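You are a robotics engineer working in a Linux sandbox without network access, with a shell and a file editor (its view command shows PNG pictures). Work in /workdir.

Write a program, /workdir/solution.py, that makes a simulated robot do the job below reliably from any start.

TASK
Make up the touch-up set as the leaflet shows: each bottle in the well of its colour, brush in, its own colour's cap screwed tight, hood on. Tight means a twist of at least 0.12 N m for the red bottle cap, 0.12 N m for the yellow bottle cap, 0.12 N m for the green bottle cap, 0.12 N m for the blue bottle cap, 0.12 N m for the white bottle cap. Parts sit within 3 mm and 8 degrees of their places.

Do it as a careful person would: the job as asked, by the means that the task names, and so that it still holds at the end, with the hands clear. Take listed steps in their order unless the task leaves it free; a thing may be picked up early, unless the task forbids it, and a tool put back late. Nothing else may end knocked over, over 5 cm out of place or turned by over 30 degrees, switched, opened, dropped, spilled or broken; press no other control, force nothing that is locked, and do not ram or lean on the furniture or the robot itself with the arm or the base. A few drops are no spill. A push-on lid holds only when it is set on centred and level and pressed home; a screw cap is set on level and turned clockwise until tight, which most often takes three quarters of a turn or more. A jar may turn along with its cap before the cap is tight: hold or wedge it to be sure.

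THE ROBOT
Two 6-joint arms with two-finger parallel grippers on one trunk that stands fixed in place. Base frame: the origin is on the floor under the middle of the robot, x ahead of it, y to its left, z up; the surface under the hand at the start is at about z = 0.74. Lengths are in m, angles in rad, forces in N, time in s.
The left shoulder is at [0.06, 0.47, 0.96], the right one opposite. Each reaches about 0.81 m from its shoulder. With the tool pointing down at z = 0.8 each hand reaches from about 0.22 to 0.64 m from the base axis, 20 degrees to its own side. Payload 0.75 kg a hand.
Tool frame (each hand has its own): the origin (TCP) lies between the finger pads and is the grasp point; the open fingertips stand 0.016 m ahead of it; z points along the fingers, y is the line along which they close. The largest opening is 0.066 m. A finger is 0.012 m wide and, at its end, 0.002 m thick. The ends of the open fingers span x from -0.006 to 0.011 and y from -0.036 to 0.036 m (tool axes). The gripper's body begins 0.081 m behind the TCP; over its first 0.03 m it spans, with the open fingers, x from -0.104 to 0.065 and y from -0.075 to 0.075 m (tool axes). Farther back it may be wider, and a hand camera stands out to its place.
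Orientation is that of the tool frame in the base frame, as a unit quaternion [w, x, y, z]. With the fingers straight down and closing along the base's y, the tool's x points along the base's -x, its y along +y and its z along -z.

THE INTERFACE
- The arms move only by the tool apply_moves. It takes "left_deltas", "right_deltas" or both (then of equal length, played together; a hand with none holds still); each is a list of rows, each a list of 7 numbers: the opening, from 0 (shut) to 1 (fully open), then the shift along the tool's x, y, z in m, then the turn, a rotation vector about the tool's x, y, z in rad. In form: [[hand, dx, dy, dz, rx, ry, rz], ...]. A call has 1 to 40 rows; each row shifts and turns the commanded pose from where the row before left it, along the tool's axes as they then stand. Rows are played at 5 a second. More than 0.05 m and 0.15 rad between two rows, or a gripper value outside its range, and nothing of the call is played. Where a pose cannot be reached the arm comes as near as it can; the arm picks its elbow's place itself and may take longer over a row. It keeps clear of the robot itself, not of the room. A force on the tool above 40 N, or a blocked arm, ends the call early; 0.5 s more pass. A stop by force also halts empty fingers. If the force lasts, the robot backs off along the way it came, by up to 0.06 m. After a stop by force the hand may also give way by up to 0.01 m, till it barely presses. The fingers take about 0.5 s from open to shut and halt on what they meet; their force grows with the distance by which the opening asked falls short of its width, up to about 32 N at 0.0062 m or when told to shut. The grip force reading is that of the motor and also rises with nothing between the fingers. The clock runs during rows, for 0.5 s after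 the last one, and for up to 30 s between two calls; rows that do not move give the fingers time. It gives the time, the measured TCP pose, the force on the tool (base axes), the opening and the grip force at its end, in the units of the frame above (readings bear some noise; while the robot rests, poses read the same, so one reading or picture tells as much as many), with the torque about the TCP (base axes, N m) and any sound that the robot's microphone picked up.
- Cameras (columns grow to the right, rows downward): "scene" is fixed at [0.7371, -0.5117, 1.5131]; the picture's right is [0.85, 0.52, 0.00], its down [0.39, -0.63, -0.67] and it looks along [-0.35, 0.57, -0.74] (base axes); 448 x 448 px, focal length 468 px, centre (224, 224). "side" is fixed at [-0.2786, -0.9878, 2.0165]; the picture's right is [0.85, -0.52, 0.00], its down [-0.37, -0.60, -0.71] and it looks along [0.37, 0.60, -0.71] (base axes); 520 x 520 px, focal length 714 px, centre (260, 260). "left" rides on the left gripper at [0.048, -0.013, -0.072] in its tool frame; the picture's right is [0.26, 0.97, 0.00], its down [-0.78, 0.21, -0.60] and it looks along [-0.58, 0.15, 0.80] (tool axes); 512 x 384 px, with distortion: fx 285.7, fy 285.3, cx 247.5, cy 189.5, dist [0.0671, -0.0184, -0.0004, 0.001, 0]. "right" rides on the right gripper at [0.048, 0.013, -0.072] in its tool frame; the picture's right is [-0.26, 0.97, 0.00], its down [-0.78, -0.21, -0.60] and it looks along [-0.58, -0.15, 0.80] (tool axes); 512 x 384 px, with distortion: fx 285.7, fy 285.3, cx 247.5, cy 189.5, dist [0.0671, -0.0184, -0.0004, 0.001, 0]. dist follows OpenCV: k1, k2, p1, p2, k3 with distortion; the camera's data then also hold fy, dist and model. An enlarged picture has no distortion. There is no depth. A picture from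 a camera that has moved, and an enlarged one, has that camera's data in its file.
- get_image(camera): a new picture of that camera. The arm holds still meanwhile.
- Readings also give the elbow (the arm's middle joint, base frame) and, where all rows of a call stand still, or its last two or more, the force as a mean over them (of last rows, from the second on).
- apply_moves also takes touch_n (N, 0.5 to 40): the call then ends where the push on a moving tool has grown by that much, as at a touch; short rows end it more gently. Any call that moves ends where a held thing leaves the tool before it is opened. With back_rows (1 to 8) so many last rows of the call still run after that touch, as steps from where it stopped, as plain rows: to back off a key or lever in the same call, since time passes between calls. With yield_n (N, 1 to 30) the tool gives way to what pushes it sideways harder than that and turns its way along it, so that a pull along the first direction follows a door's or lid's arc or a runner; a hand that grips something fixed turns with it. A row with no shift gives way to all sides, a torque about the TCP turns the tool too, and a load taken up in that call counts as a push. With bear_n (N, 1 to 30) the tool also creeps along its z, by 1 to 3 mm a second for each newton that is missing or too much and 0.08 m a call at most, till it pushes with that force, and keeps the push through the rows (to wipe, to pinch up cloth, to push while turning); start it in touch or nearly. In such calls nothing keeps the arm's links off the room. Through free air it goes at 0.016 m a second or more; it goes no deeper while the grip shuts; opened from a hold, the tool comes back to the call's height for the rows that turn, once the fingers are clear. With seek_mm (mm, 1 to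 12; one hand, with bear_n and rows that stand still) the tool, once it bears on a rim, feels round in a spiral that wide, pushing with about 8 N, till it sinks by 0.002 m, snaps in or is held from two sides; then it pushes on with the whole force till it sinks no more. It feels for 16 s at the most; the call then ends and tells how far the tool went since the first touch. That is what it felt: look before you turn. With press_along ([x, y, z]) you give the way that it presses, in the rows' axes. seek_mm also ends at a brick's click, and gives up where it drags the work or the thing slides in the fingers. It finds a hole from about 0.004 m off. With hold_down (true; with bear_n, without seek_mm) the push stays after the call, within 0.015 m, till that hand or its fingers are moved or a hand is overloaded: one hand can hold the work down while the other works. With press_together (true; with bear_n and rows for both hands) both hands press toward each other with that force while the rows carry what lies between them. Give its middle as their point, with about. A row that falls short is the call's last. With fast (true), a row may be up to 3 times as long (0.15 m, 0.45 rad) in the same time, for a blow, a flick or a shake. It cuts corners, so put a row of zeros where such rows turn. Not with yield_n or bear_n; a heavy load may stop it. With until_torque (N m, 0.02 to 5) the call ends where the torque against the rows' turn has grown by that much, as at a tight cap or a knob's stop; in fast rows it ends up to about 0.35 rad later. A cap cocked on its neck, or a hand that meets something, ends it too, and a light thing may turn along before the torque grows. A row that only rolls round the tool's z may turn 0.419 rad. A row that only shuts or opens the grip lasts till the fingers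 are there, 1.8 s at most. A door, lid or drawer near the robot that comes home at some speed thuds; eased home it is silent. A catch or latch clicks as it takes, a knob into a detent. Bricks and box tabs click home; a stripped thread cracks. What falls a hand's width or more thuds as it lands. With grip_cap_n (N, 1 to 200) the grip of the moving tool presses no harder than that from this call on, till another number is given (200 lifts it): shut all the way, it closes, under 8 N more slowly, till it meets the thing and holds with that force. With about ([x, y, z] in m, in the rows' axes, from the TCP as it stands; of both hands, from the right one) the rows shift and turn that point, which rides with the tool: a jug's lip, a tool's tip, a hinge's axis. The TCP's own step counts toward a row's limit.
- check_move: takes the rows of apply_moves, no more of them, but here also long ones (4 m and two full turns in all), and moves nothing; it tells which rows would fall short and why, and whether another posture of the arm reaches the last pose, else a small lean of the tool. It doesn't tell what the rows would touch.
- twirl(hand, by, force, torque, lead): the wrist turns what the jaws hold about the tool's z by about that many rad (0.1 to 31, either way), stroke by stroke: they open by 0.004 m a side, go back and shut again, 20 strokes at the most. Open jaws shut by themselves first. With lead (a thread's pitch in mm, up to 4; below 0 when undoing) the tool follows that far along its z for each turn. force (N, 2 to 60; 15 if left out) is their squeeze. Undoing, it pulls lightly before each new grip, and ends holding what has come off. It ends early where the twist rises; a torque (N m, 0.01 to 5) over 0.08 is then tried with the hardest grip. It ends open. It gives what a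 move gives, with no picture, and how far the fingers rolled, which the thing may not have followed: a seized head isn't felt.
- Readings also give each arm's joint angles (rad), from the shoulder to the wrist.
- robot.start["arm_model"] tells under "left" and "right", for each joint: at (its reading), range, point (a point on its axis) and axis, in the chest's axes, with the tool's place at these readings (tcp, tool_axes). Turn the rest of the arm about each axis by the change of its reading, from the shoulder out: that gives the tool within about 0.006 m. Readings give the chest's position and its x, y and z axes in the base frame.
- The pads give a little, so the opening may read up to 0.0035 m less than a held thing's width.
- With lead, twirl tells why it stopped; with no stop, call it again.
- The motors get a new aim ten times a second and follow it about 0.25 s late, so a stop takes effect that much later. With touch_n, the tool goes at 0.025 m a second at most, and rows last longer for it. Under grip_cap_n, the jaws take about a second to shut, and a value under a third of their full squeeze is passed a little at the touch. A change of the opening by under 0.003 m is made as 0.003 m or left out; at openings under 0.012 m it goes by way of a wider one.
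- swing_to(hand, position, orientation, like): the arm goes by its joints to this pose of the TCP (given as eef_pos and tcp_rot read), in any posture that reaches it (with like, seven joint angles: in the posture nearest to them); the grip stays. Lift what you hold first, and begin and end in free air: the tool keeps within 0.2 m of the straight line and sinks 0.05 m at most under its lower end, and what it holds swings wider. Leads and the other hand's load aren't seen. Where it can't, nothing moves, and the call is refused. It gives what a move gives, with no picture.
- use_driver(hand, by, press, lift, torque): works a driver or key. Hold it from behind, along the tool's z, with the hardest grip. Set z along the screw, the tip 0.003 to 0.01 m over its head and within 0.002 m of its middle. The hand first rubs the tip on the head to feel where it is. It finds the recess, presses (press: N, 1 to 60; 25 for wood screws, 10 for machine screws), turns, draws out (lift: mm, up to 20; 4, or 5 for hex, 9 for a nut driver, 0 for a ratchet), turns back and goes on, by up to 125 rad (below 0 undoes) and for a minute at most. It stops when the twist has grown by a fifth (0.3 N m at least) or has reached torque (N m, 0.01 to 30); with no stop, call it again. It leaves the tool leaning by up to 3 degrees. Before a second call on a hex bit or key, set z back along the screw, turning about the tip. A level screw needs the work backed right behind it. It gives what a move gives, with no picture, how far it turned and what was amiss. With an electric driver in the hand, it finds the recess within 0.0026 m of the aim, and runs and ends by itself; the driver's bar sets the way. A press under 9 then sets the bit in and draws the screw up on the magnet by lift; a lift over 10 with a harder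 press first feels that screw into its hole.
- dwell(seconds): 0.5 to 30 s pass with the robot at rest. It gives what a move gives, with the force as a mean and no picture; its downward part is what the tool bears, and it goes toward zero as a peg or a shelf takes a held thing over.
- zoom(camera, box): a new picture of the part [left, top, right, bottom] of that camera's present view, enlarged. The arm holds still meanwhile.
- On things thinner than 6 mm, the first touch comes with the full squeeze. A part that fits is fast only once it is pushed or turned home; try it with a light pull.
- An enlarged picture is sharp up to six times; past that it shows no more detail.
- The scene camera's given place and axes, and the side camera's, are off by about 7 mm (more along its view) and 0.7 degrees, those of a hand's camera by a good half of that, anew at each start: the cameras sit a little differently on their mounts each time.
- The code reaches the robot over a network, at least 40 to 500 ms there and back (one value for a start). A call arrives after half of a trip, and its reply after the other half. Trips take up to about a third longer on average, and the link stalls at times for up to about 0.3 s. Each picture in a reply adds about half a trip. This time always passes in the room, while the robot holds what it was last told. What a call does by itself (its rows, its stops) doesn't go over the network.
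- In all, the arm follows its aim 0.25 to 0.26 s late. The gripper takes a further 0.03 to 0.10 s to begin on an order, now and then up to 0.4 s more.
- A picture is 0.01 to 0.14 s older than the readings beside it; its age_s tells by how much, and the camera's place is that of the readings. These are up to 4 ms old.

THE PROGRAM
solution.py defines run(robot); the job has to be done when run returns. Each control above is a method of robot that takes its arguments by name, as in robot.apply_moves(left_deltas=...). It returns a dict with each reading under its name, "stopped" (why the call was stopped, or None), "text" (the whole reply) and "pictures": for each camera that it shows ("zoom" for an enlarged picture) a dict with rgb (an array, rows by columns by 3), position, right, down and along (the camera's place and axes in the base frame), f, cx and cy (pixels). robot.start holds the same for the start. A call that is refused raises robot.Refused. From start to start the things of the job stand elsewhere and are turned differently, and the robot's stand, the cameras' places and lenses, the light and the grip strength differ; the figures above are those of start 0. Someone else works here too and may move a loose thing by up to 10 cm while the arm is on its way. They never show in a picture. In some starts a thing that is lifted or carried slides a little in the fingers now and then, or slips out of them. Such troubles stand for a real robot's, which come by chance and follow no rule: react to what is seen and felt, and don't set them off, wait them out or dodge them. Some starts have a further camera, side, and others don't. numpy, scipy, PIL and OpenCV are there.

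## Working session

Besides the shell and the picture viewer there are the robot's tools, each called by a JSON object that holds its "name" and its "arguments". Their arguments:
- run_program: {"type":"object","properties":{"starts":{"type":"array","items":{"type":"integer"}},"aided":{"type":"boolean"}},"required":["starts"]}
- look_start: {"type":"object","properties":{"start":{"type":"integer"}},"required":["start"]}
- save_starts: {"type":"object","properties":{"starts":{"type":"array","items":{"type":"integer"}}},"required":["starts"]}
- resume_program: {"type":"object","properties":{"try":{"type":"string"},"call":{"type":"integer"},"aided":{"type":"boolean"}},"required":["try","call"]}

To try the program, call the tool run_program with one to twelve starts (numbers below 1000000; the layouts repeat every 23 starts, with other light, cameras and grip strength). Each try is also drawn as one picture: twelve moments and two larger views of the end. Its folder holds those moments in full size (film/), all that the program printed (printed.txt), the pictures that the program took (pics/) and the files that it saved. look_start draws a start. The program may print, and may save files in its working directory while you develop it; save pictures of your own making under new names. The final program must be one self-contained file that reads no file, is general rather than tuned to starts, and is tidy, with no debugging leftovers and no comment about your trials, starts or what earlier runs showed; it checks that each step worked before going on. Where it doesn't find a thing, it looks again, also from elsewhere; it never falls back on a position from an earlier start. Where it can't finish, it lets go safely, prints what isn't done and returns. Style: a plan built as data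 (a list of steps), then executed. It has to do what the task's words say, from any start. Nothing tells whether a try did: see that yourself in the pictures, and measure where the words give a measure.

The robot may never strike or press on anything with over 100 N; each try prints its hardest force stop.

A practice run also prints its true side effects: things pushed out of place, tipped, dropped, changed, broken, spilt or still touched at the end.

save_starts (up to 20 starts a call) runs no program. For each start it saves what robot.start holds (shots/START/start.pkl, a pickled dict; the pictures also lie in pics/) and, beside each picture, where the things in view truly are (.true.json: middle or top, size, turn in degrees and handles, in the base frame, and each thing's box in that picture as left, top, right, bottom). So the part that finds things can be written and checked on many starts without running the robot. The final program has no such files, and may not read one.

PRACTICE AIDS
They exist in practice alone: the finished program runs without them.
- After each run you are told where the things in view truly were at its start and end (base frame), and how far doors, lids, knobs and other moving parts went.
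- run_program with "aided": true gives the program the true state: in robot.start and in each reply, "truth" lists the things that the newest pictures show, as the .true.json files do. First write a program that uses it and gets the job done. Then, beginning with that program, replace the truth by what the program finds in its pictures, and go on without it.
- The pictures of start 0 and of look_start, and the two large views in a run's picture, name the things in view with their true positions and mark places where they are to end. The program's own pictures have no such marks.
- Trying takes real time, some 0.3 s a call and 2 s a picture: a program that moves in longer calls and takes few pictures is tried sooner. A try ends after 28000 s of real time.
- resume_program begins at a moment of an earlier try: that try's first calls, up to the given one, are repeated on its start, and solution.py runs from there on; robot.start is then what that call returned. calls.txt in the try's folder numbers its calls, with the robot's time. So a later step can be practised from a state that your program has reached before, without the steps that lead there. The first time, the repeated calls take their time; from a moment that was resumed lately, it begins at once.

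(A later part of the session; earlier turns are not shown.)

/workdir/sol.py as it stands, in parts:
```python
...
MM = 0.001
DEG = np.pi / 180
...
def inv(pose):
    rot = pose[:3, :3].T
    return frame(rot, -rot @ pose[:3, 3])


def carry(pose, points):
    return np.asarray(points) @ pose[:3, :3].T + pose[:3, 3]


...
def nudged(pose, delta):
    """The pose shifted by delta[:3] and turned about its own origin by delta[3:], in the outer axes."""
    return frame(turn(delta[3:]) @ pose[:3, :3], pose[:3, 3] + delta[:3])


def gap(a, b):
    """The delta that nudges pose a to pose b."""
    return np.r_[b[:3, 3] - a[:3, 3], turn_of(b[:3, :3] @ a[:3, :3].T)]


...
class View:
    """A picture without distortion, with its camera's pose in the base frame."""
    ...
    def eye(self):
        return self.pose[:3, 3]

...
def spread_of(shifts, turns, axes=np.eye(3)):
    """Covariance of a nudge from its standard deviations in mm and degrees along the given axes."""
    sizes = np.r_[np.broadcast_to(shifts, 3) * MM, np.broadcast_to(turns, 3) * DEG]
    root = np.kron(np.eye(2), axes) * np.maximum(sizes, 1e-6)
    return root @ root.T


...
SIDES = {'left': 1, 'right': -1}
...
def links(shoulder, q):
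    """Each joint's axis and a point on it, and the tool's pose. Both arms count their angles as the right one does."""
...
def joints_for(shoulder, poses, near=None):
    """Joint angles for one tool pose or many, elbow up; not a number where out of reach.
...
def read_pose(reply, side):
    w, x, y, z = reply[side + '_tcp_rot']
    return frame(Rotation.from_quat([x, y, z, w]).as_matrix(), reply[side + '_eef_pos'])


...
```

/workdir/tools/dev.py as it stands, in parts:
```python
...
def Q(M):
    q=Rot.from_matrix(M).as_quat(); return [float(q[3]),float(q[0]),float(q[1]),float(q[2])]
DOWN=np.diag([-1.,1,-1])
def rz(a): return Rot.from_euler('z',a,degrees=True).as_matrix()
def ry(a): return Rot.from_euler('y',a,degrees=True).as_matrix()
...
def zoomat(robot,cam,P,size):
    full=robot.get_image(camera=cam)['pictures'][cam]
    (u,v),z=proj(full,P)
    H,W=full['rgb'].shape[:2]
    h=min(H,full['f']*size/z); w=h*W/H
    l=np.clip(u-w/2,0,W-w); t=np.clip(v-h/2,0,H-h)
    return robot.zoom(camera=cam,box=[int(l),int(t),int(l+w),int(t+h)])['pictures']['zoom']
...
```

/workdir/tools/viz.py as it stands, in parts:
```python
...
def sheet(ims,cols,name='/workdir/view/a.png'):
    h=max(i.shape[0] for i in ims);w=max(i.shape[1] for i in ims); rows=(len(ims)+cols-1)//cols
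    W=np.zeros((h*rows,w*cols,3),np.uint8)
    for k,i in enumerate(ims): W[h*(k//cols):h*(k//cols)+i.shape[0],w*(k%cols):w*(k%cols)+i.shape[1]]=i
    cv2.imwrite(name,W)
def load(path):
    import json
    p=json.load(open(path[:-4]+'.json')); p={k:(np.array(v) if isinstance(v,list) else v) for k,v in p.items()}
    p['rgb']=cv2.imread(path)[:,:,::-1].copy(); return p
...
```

```bash
cd /workdir; cat > /tmp/c2.py <<'E'
import sys,time; sys.path.insert(0,'/workdir/tools')
from viz import *; from sol import *; import pickle
res=pickle.load(open('/tmp/cal.pkl','rb'))
def torques(sh,q):
    ax,pt,T=links(sh,q)
    coms=[(pt[1]*.3+pt[2]*.7,0.8,1),(pt[2]*.45+pt[3]*.55,0.75,2),(carry(T,[-0.012,0,-0.12]),0.85,5)]
    return np.array([sum(m*9.81*np.cross(c-pt[j],-Z)@ax[j] for c,m,l in coms if j<=l) for j in range(6)])
def lin(sh,r,M,x,feat):
    F=feat(r); d=(F*x[12:].reshape(-1,6)).sum(0)
    ax,pt,T=links(sh,r['qq']+d); cam=T@M@nudged(np.eye(4),x[:6])
    seen=cam@inv(r['true'])@r['Tt']; o=seen[:3,3]
    e=gap(seen,nudged(r['Tt'],x[6:12]))
    Jq=np.c_[np.cross(ax,o-pt),ax].T; A=cam[:3,:3].T
    Jm=np.c_[np.r_[A.T,np.zeros((3,3))],np.c_[np.cross(A,o-cam[:3,3]),A].T]
    return e,np.c_[Jm,-np.eye(6),np.hstack([Jq*f for f in F])]
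modes={'off':lambda r:np.array([np.ones(6)]),'comp':lambda r:np.array([np.ones(6),r['tau']]),'play':lambda r:np.array([np.ones(6),r['tau'],np.tanh(r['tau']/0.02)]),
 'dir':lambda r:np.array([np.ones(6),r['tau'],np.tanh(r['tau']/0.02),r['dir']])}
for s,rows in res.items():
  for hand in SIDES:
    R=[r for r in rows if r['hand']==hand]; sh=np.array([0.06,0.47*SIDES[hand],0.96])
    st=pickle.load(open(f'/workdir/shots/{s}/start.pkl','rb'))
    M=inv(read_pose(st,hand))@View(st['pictures'][hand]).told
    prev=None
    for r in R:
        r['qq']=joints_for(sh,r['told']@inv(M),r['q']); r['qc']=joints_for(sh,r['cmd'],r['q'])
        if not np.isfinite(r['qq']).all() or abs(r['qq']-r['q']).max()>.02: r['qq']=r['q']
        r['tau']=torques(sh,r['qq'])
        r['dir']=np.zeros(6) if prev is None else np.tanh((r['qq']-prev)/0.01); prev=r['qq']
    G=[r for r in R if r['sup']>0.72]
    W=[np.linalg.cholesky(np.linalg.inv(r['spread']+spread_of(.3,.1))).T for r in G]
    for name,feat in modes.items():
        n=len(feat(G[0])); sig=np.r_[[.004]*3,[.008]*3,[.01]*3,[.001]*3,[.04]*6,[.03]*6*(n-1)]; x=np.zeros(len(sig))
        for it in range(8):
            L=[lin(sh,r,M,x,feat) for r in G]; H=np.diag(sig**-2.); b=-x/sig**2
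            for (e,J),w in zip(L,W):
                k=1/(1+(w@e)@(w@e)/(12 if it>2 else 1000)); A=w@J; H+=k*A.T@A; b+=k*A.T@(w@e)
            x+=np.linalg.solve(H,b)
        e=np.array([l[0] for l in L]); 
        print(s,hand,len(G),name.ljust(4),'med mm',np.median(abs(e[:,:3]),0).round(5)/MM,'deg',(np.median(abs(e[:,3:]),0)/DEG).round(2),'p90',np.percentile(np.linalg.norm(e[:,:3],axis=1),90).round(4)/MM)
    print('   mount',(x[:3]/MM).round(1),(x[3:6]/DEG).round(2),'tray',(x[6:9]/MM).round(1),'off',(x[12:18]/DEG).round(2))
    print('   comp',(x[18:24]/DEG).round(2),'play',(x[24:30]/DEG).round(2),'dir',(x[30:36]/DEG).round(2))
pickle.dump(res,open('/tmp/cal2.pkl','wb'))
E
time python3 /tmp/c2.py
```

```text
3 left 70 off  med mm [0.18 0.24 0.68] deg [0.24 0.91 0.07] p90 1.6
3 left 70 comp med mm [0.18 0.25 0.71] deg [0.24 0.97 0.07] p90 1.5
3 left 70 play med mm [0.21 0.21 0.76] deg [0.25 0.94 0.07] p90 1.6
3 left 70 dir  med mm [0.21 0.21 0.71] deg [0.25 0.94 0.08] p90 1.6
   mount [ 2.4  1.5 -5.7] [0.08 0.41 0.37] tray [-7.9 -3.5  8.4] off [ 0.58 -0.52  0.26 -1.86  1.05  1.92]
   comp [ 0.    0.03 -0.05 -0.47  0.11  0.62] play [ 0.   -0.29  0.15  0.04 -0.05  0.02] dir [0.   0.   0.01 0.01 0.01 0.  ]
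3 right 80 off  med mm [0.57 0.56 0.69] deg [0.2  0.41 0.11] p90 2.5999999999999996
3 right 80 comp med mm [0.57 0.56 0.76] deg [0.18 0.35 0.11] p90 2.5999999999999996
3 right 80 play med mm [0.57 0.56 0.76] deg [0.18 0.35 0.11] p90 2.5999999999999996
3 right 80 dir  med mm [0.58 0.57 0.74] deg [0.19 0.35 0.11] p90 2.5999999999999996
   mount [-0.7  2.5 -3.1] [ 0.25 -0.11 -0.12] tray [-6.1 -1.5  4.8] off [ 0.58  0.17 -0.2  -2.37  1.15 -0.97]
   comp [ 0.   -0.01 -0.02  0.22  0.02  0.48] play [ 0.    0.1  -0.11  0.02  0.4  -0.  ] dir [0.   0.   0.01 0.01 0.   0.  ]
18 left 69 off  med mm [0.4  0.39 0.88] deg [0.35 0.89 0.14] p90 9.6
18 left 69 comp med mm [0.41 0.43 0.82] deg [0.32 0.9  0.13] p90 9.7
18 left 69 play med mm [0.38 0.41 0.83] deg [0.33 0.89 0.14] p90 9.7
18 left 69 dir  med mm [0.42 0.42 0.82] deg [0.32 0.88 0.12] p90 9.7
   mount [ 3.  -1.3  1.8] [ 0.15 -0.02 -0.1 ] tray [-7.1  1.1  4.5] off [-0.04  0.08  0.2   0.71  1.28 -1.02]
   comp [ 0.    0.   -0.1   0.11  0.12  0.54] play [ 0.    0.04  0.11 -0.03  0.   -0.01] dir [-0.01 -0.03 -0.02 -0.02 -0.   -0.02]
18 right 82 off  med mm [0.67 0.74 1.01] deg [0.27 0.83 0.13] p90 7.3
18 right 82 comp med mm [0.56 0.65 0.93] deg [0.28 0.81 0.12] p90 7.3
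18 right 82 play med mm [0.55 0.64 0.92] deg [0.28 0.8  0.12] p90 7.3
18 right 82 dir  med mm [0.57 0.61 0.93] deg [0.28 0.78 0.11] p90 7.199999999999999
   mount [ 1.  -2.1 -9. ] [-0.36 -0.06 -0.01] tray [-7.6  1.1  5.8] off [-0.28 -0.11 -0.1   0.57  0.66  0.94]
   comp [ 0.   -0.02  0.12 -0.    0.01 -0.14] play [ 0.   -0.06 -0.06 -0.02 -0.04 -0.03] dir [-0.   -0.   -0.   -0.02  0.01 -0.  ]
16 left 59 off  med mm [0.38 0.33 0.77] deg [0.26 0.94 0.06] p90 4.8
16 left 59 comp med mm [0.35 0.33 0.88] deg [0.27 0.94 0.07] p90 4.7
16 left 59 play med mm [0.41 0.28 0.89] deg [0.3  0.93 0.06] p90 4.8
16 left 59 dir  med mm [0.38 0.25 0.85] deg [0.3  0.92 0.07] p90 4.8999999999999995
   mount [ 6.4 -4.  -3.3] [-0.05  0.14  0.01] tray [-4.8 -1.2  8.3] off [ 0.65 -0.35 -0.05 -1.73  0.73 -0.11]
   comp [ 0.   -0.    0.07 -0.02 -0.38  0.01] play [ 0.   -0.2  -0.03  0.02  0.1  -0.03] dir [-0.01  0.01 -0.   -0.01 -0.01  0.01]
16 right 88 off  med mm [0.38 0.3  0.72] deg [0.18 0.51 0.08] p90 2.5999999999999996
16 right 88 comp med mm [0.34 0.32 0.67] deg [0.15 0.52 0.08] p90 2.8
16 right 88 play med mm [0.35 0.33 0.68] deg [0.15 0.53 0.08] p90 2.8
16 right 88 dir  med mm [0.35 0.33 0.68] deg [0.15 0.53 0.08] p90 2.8
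   mount [ 1.8 -1.6  4.8] [ 0.1  -0.19 -0.17] tray [0.4 0.7 7.3] off [-0.33 -0.37  0.03  0.59 -0.91 -0.01]
   comp [ 0.    0.04 -0.03 -0.18  0.02 -0.2 ] play [ 0.   -0.21  0.01  0.01 -0.01  0.05] dir [-0.    0.   -0.    0.   -0.   -0.01]
real	0m5.475s
user	0m5.573s
sys	0m0.070s
```

```bash
cd /workdir
cat > /tmp/f1.py <<'E'
import sys,time; sys.path.insert(0,'/workdir/tools')
from viz import *; from sol import *; import pickle
st,out=pickle.load(open(f'/workdir/runs/008_start18/shots.pkl','rb'))
ims=[]
for o in out:
    if o[0]=='fingers':
        print(o[1],o[2][o[1]+'_finger_gap'],o[3]['f'],o[3]['cx'],o[3]['cy'])
        if o[1]=='right': ims.append(cv2.resize((255*(o[3]['rgb'][:,:,::-1]/255.)**.6).astype(np.uint8),None,fx=1.3,fy=1.3,interpolation=cv2.INTER_CUBIC))
sheet(ims,2)
E
python3 /tmp/f1.py
cat > solution.py <<'E'
import sys; sys.path.insert(0,'/workdir/tools')
from dev import *
def run(robot):
    out=[]
    robot.swing_to(hand='left',position=[0.3,0.3,1.02],orientation=Q(DOWN))
    robot.swing_to(hand='right',position=[0.38,-0.1,0.95],orientation=Q(DOWN))
    robot.swing_to(hand='left',position=[0.36,0.2,1.0],orientation=Q(rz(-80)@ry(-50)@DOWN))
    for yaw,g in((0,1),(90,1),(-90,0.3),(45,0),(150,0.3)):
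        robot.swing_to(hand='right',position=[0.38,-0.1,0.95],orientation=Q(rz(yaw)@DOWN))
        robot.apply_moves(right_deltas=[[g,0,0,0,0,0,0]]*2)
        r=robot.dwell(seconds=0.5)
        P=np.array(r['right_eef_pos'])
        out.append((r,zoomat(robot,'left',P+[0,0,.075],0.25),zoomat(robot,'left',P+[0,0,.03],0.11),zoomat(robot,'scene',P+[0,0,.07],0.25)))
    pickle.dump((robot.start,out),open('shots.pkl','wb'))
E
```

```text
left 0.0 292.6 251.9 189.4
left 0.0201 292.6 251.9 189.4
left 0.0399 292.6 251.9 189.4
left 0.0661 292.6 251.9 189.4
right 0.0 292.6 251.9 189.4
right 0.0201 292.6 251.9 189.4
right 0.0399 292.6 251.9 189.4
right 0.0661 292.6 251.9 189.4
```

View /workdir/view/a.png

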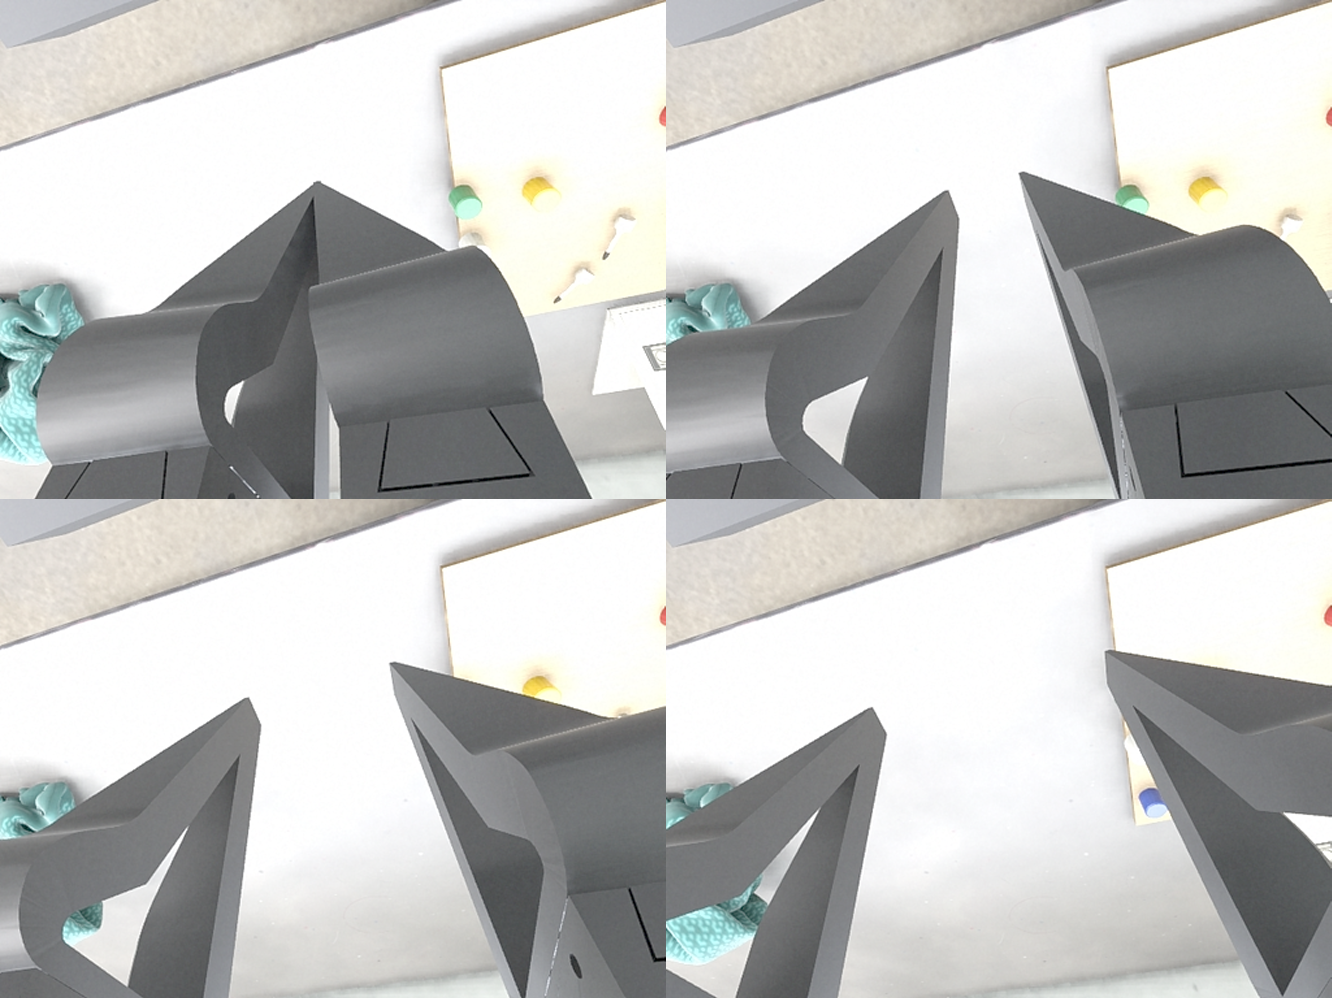

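{"name": "run_program", "arguments": {"starts": [18]}}

```text
start 18: the program ran to its end; ended at 35 s after 48 calls; force stops 0; side effects: none; picture: runs/009_start18/film.png
truly, at the start (base frame, m): red touch-up bottle middle [0.355, 0.191, 0.78], turned -169.0 degrees; brush insert middle [0.369, 0.261, 0.76], turned -35.0 degrees; yellow touch-up bottle middle [0.307, 0.26, 0.78], turned 165.0 degrees; brush insert middle [0.304, 0.095, 0.76], turned 57.0 degrees; green touch-up bottle middle [0.347, 0.001, 0.78], turned 99.0 degrees; brush insert middle [0.502, -0.177, 0.76], turned -109.0 degrees; blue touch-up bottle middle [0.527, 0.371, 0.78], turned 172.0 degrees; brush insert middle [0.579, 0.218, 0.76], turned 99.0 degrees; white touch-up bottle middle [0.512, 0.299, 0.78], turned 70.0 degrees; brush insert middle [0.56, -0.217, 0.76], turned -131.0 degrees; clear hood middle [0.57, 0.03, 0.801], turned -90.0 degrees; red bottle cap middle [0.378, -0.137, 0.765], turned -7.0 degrees; yellow bottle cap middle [0.421, -0.254, 0.765], turned -90.0 degrees; green bottle cap middle [0.409, -0.325, 0.765], turned 75.0 degrees; blue bottle cap middle [0.555, -0.311, 0.765], turned 114.0 degrees; white bottle cap middle [0.469, -0.32, 0.765], turned -178.0 degrees
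truly, at the end (base frame, m): red touch-up bottle middle [0.355, 0.191, 0.78], turned -169.0 degrees; brush insert middle [0.369, 0.261, 0.76], turned -35.0 degrees; yellow touch-up bottle middle [0.307, 0.26, 0.78], turned 165.0 degrees; brush insert middle [0.304, 0.095, 0.76], turned 57.0 degrees; green touch-up bottle middle [0.347, 0.001, 0.78], turned 99.0 degrees; brush insert middle [0.502, -0.177, 0.76], turned -109.0 degrees; blue touch-up bottle middle [0.527, 0.371, 0.78], turned 172.0 degrees; brush insert middle [0.579, 0.218, 0.76], turned 99.0 degrees; white touch-up bottle middle [0.512, 0.299, 0.78], turned 70.0 degrees; brush insert middle [0.56, -0.217, 0.76], turned -131.0 degrees; clear hood middle [0.57, 0.03, 0.801], turned -90.0 degrees; red bottle cap middle [0.378, -0.137, 0.765], turned -7.0 degrees; yellow bottle cap middle [0.421, -0.254, 0.765], turned -90.0 degrees; green bottle cap middle [0.409, -0.325, 0.765], turned 75.0 degrees; blue bottle cap middle [0.555, -0.311, 0.765], turned 114.0 degrees; white bottle cap middle [0.469, -0.32, 0.765], turned -178.0 degrees
```

```bash
cd /workdir; cat > /tmp/f2.py <<'E'
import sys,time; sys.path.insert(0,'/workdir/tools')
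from viz import *; from sol import *; import pickle
st,out=pickle.load(open(f'/workdir/runs/009_start18/shots.pkl','rb'))
ims=[]
for k in (0,1,2):
    for j in (1,2,3):
        ims.append((255*(out[k][j]['rgb'][:,:,::-1]/255.)**.7).astype(np.uint8)[:400])
sheet(ims,3)
E
python3 /tmp/f2.py
```

```text
(no output)
```

View /workdir/view/a.png

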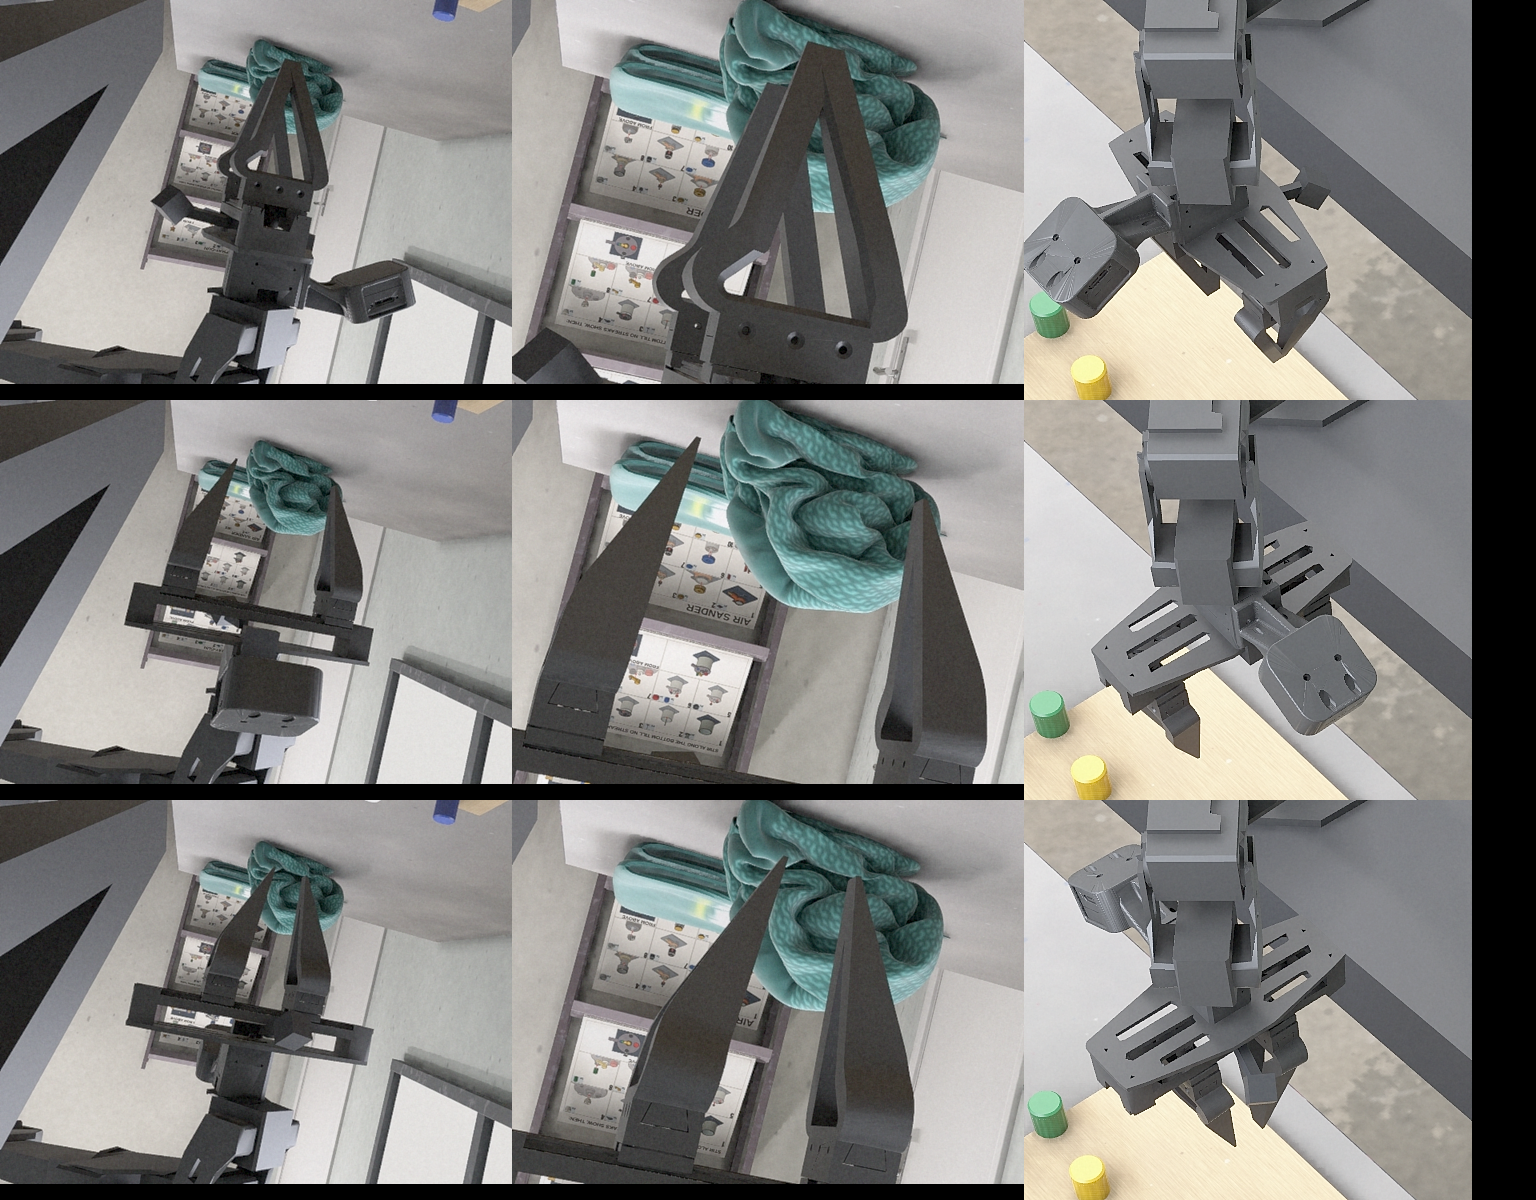

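```bash
cd /workdir && ls -la . src tools && wc -l src/*.py
```

```text
.:
total 68
drwxr-xr-x 10 agent agent  4096 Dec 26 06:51 .
drwxr-xr-x 22 root  root   4096 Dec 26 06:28 ..
drwxr-xr-x  2 agent agent  4096 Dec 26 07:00 __pycache__
drwxr-xr-x  2 agent agent  4096 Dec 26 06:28 pics
drwxr-xr-x 12 agent agent  4096 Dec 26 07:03 runs
drwxr-xr-x 42 agent agent  4096 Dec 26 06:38 shots
-rw-r--r--  1 agent agent 19199 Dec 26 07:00 sol.py
-rw-r--r--  1 agent agent   822 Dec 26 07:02 solution.py
drwxr-xr-x  2 agent agent  4096 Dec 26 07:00 src
drwxr-xr-x  3 agent agent  4096 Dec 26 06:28 start0
drwxr-xr-x  3 agent agent  4096 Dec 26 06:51 tools
drwxr-xr-x  2 agent agent  4096 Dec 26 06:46 view

src:
total 36
drwxr-xr-x  2 agent agent  4096 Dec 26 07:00 .
drwxr-xr-x 10 agent agent  4096 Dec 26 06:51 ..
-rw-r--r--  1 agent agent   358 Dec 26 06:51 00_head.py
-rw-r--r--  1 agent agent  3865 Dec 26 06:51 10_geometry.py
-rw-r--r--  1 agent agent  1346 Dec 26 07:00 20_shapes.py
-rw-r--r--  1 agent agent 10968 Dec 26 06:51 30_vision.py
-rw-r--r--  1 agent agent  2654 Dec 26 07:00 40_arm.py

tools:
total 40
drwxr-xr-x  3 agent agent 4096 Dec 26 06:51 .
drwxr-xr-x 10 agent agent 4096 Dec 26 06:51 ..
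drwxr-xr-x  2 agent agent 4096 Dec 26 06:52 __pycache__
-rwxr-xr-x  1 agent agent  422 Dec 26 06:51 build.sh
-rw-r--r--  1 agent agent 1324 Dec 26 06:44 dev.py
-rw-r--r--  1 agent agent 1051 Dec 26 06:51 dims.py
-rw-r--r--  1 agent agent 3002 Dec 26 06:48 meas.py
-rwxr-xr-x  1 agent agent  599 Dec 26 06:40 mont.py
-rw-r--r--  1 agent agent  706 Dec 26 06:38 truth.py
-rw-r--r--  1 agent agent 1502 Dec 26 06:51 viz.py
   13 src/00_head.py
  127 src/10_geometry.py
   34 src/20_shapes.py
  213 src/30_vision.py
   51 src/40_arm.py
  438 total
```

```bash
cd /workdir && cat src/00_head.py src/10_geometry.py src/20_shapes.py
```

```text
"""Make up the touch-up set: bottles into their wells, brushes in, caps screwed on, hood on."""
import itertools
from dataclasses import dataclass, field

import cv2
import numpy as np
from scipy.optimize import least_squares
from scipy.spatial import ConvexHull
from scipy.spatial.transform import Rotation

MM = 0.001
DEG = np.pi / 180
X, Y, Z = np.eye(3)
# ---------------------------------------------------------------- poses

def frame(rot=np.eye(3), at=(0, 0, 0)):
    pose = np.eye(4)
    pose[:3, :3], pose[:3, 3] = rot, at
    return pose


def inv(pose):
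    rot = pose[:3, :3].T
    return frame(rot, -rot @ pose[:3, 3])


def carry(pose, points):
    return np.asarray(points) @ pose[:3, :3].T + pose[:3, 3]


def turn(vector):
    return cv2.Rodrigues(np.array(vector, float))[0]


def turn_of(rot):
    return Rotation.from_matrix(rot).as_rotvec()


def shift(by):
    return frame(at=by)


def spin(vector, about=(0, 0, 0)):
    rot = turn(vector)
    return frame(rot, about - rot @ about)


def nudged(pose, delta):
    """The pose shifted by delta[:3] and turned about its own origin by delta[3:], in the outer axes."""
    return frame(turn(delta[3:]) @ pose[:3, :3], pose[:3, 3] + delta[:3])


def gap(a, b):
    """The delta that nudges pose a to pose b."""
    return np.r_[b[:3, 3] - a[:3, 3], turn_of(b[:3, :3] @ a[:3, :3].T)]


def unit(v):
    return np.asarray(v, float) / (np.linalg.norm(v) + 1e-12)


def length(v):
    return float(np.linalg.norm(v))


def swing(a, b):
    """The shortest turn that takes direction a to direction b."""
    axis = np.cross(a, b)
    return unit(axis) * np.arctan2(length(axis), np.dot(a, b))


def wrap(angle):
    return (angle + np.pi) % (2 * np.pi) - np.pi


def heading(v):
    return float(np.arctan2(v[1], v[0]))


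def level(angle):
    return np.array([np.cos(angle), np.sin(angle), 0.0])


# ---------------------------------------------------------------- convex pieces

class Piece:
    """A convex solid, or a flat mark that faces one way. `look` names how it stands out in a picture."""

    def __init__(self, points, look=None, facing=None, coarse=None):
        self.points, self.look, self.facing = np.array(points, float), look, facing
        self.middle = self.points.mean(0)
        self.radius = np.linalg.norm(self.points - self.middle, axis=1).max()
        self.planes = None
        if facing is None:
            hull = ConvexHull(self.points if coarse is None else coarse)
            self.planes = np.unique(hull.equations.round(6), axis=0)

    def distance(self, points):
        """Distance of points from the solid, negative inside; a little short beside its edges."""
        return (points @ self.planes[:, :3].T + self.planes[:, 3]).max(-1)

    def hides(self, points, eye, grow):
        """Whether the solid, grown by `grow`, lies between each point and the eye."""
        start = points @ self.planes[:, :3].T + self.planes[:, 3] - grow
        slope = (eye - points) @ self.planes[:, :3].T
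        cross = -start / np.where(abs(slope) < 1e-12, 1e-12, slope)
        enter = np.where(slope < 0, cross, 0).max(1)
        leave = np.where(slope >= 0, cross, 1).min(1)
        return enter < leave


def ring(radius, z, sides=40):
    a = np.arange(sides) * 2 * np.pi / sides
    return np.c_[radius * np.cos(a), radius * np.sin(a), np.full(sides, z)] * MM


def lathe(profile, look):
    """A round solid about z from (radius, z) pairs in mm."""
    return Piece(np.vstack([ring(r, z) for r, z in profile]), look,
                 coarse=np.vstack([ring(r, z, 12) for r, z in profile]))


def disc(radius, z, look, facing=Z):
    return Piece(ring(radius, z), look, facing)


def corners(xs, ys, zs):
    return np.array(list(itertools.product(xs, ys, zs)), float) * MM


def block(xs, ys, zs, look=None):
    return Piece(corners(xs, ys, zs), look)


def rounded(xs, ys, zs, radius):
    """Points on a box (mm) with rounded edges."""
    ways = np.array([unit(w) for w in itertools.product((0, 0.45, 1), repeat=3) if max(w) == 1])
    signs = corners((-1, 1), (-1, 1), (-1, 1)) / MM
    inner = corners(xs, ys, zs) - signs * radius * MM
    return (inner[:, None] + signs[:, None] * ways * radius * MM).reshape(-1, 3)
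# ---------------------------------------------------------------- the things, in mm, each about its own middle

COLOURS = ('white', 'blue', 'green', 'yellow', 'red')
TABLE_Z, BOARD_Z = 0.740, 0.752
WELL_PITCH = 50


def bottle_shape(colour):
    return [Piece(rounded((-15, 15), (-15, 15), (-28.5, 18.5), 3), colour, coarse=corners((-15, 15), (-15, 15), (-28.5, 18))),
            lathe([(8.9, 18.5), (8.9, 28.5)], 'pale'),
            disc(5.6, 28.5, 'dark')]


def cap_shape(colour):
    return [lathe([(13, -13.5), (13, 12), (11.5, 13.5)], colour),
            disc(11.5, 13.5, 'edge'),
            disc(10.5, -13.5, 'dark', -Z)]


def brush_shape():
    return [lathe([(8, 15), (8, 26), (7, 27)], 'white'),
            lathe([(2, 8), (4, 12), (4, 15)], 'white'),
            lathe([(2, -15.6), (2, 8)], 'white'),
            lathe([(1, -26.7), (2.4, -22.5), (2.4, -15.6)], 'dark')]


def tray_shape(order):
    """The origin lies in the middle of the top; `order` names the wells' colours along y."""
    pieces = [block((-24, 24), (-126, 126), (-18, -0.01), 'dark'), block((-28, 28), (-130, 130), (-26, -18), 'dark')]
    for k, colour in enumerate(order):
        y = (k - 2) * WELL_PITCH
        for xs in ((-23.5, -17), (17, 23.5)):
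            pieces.append(Piece(corners(xs, (y - 15, y + 15), (0.01,)), 'bright', Z))
    return pieces
```

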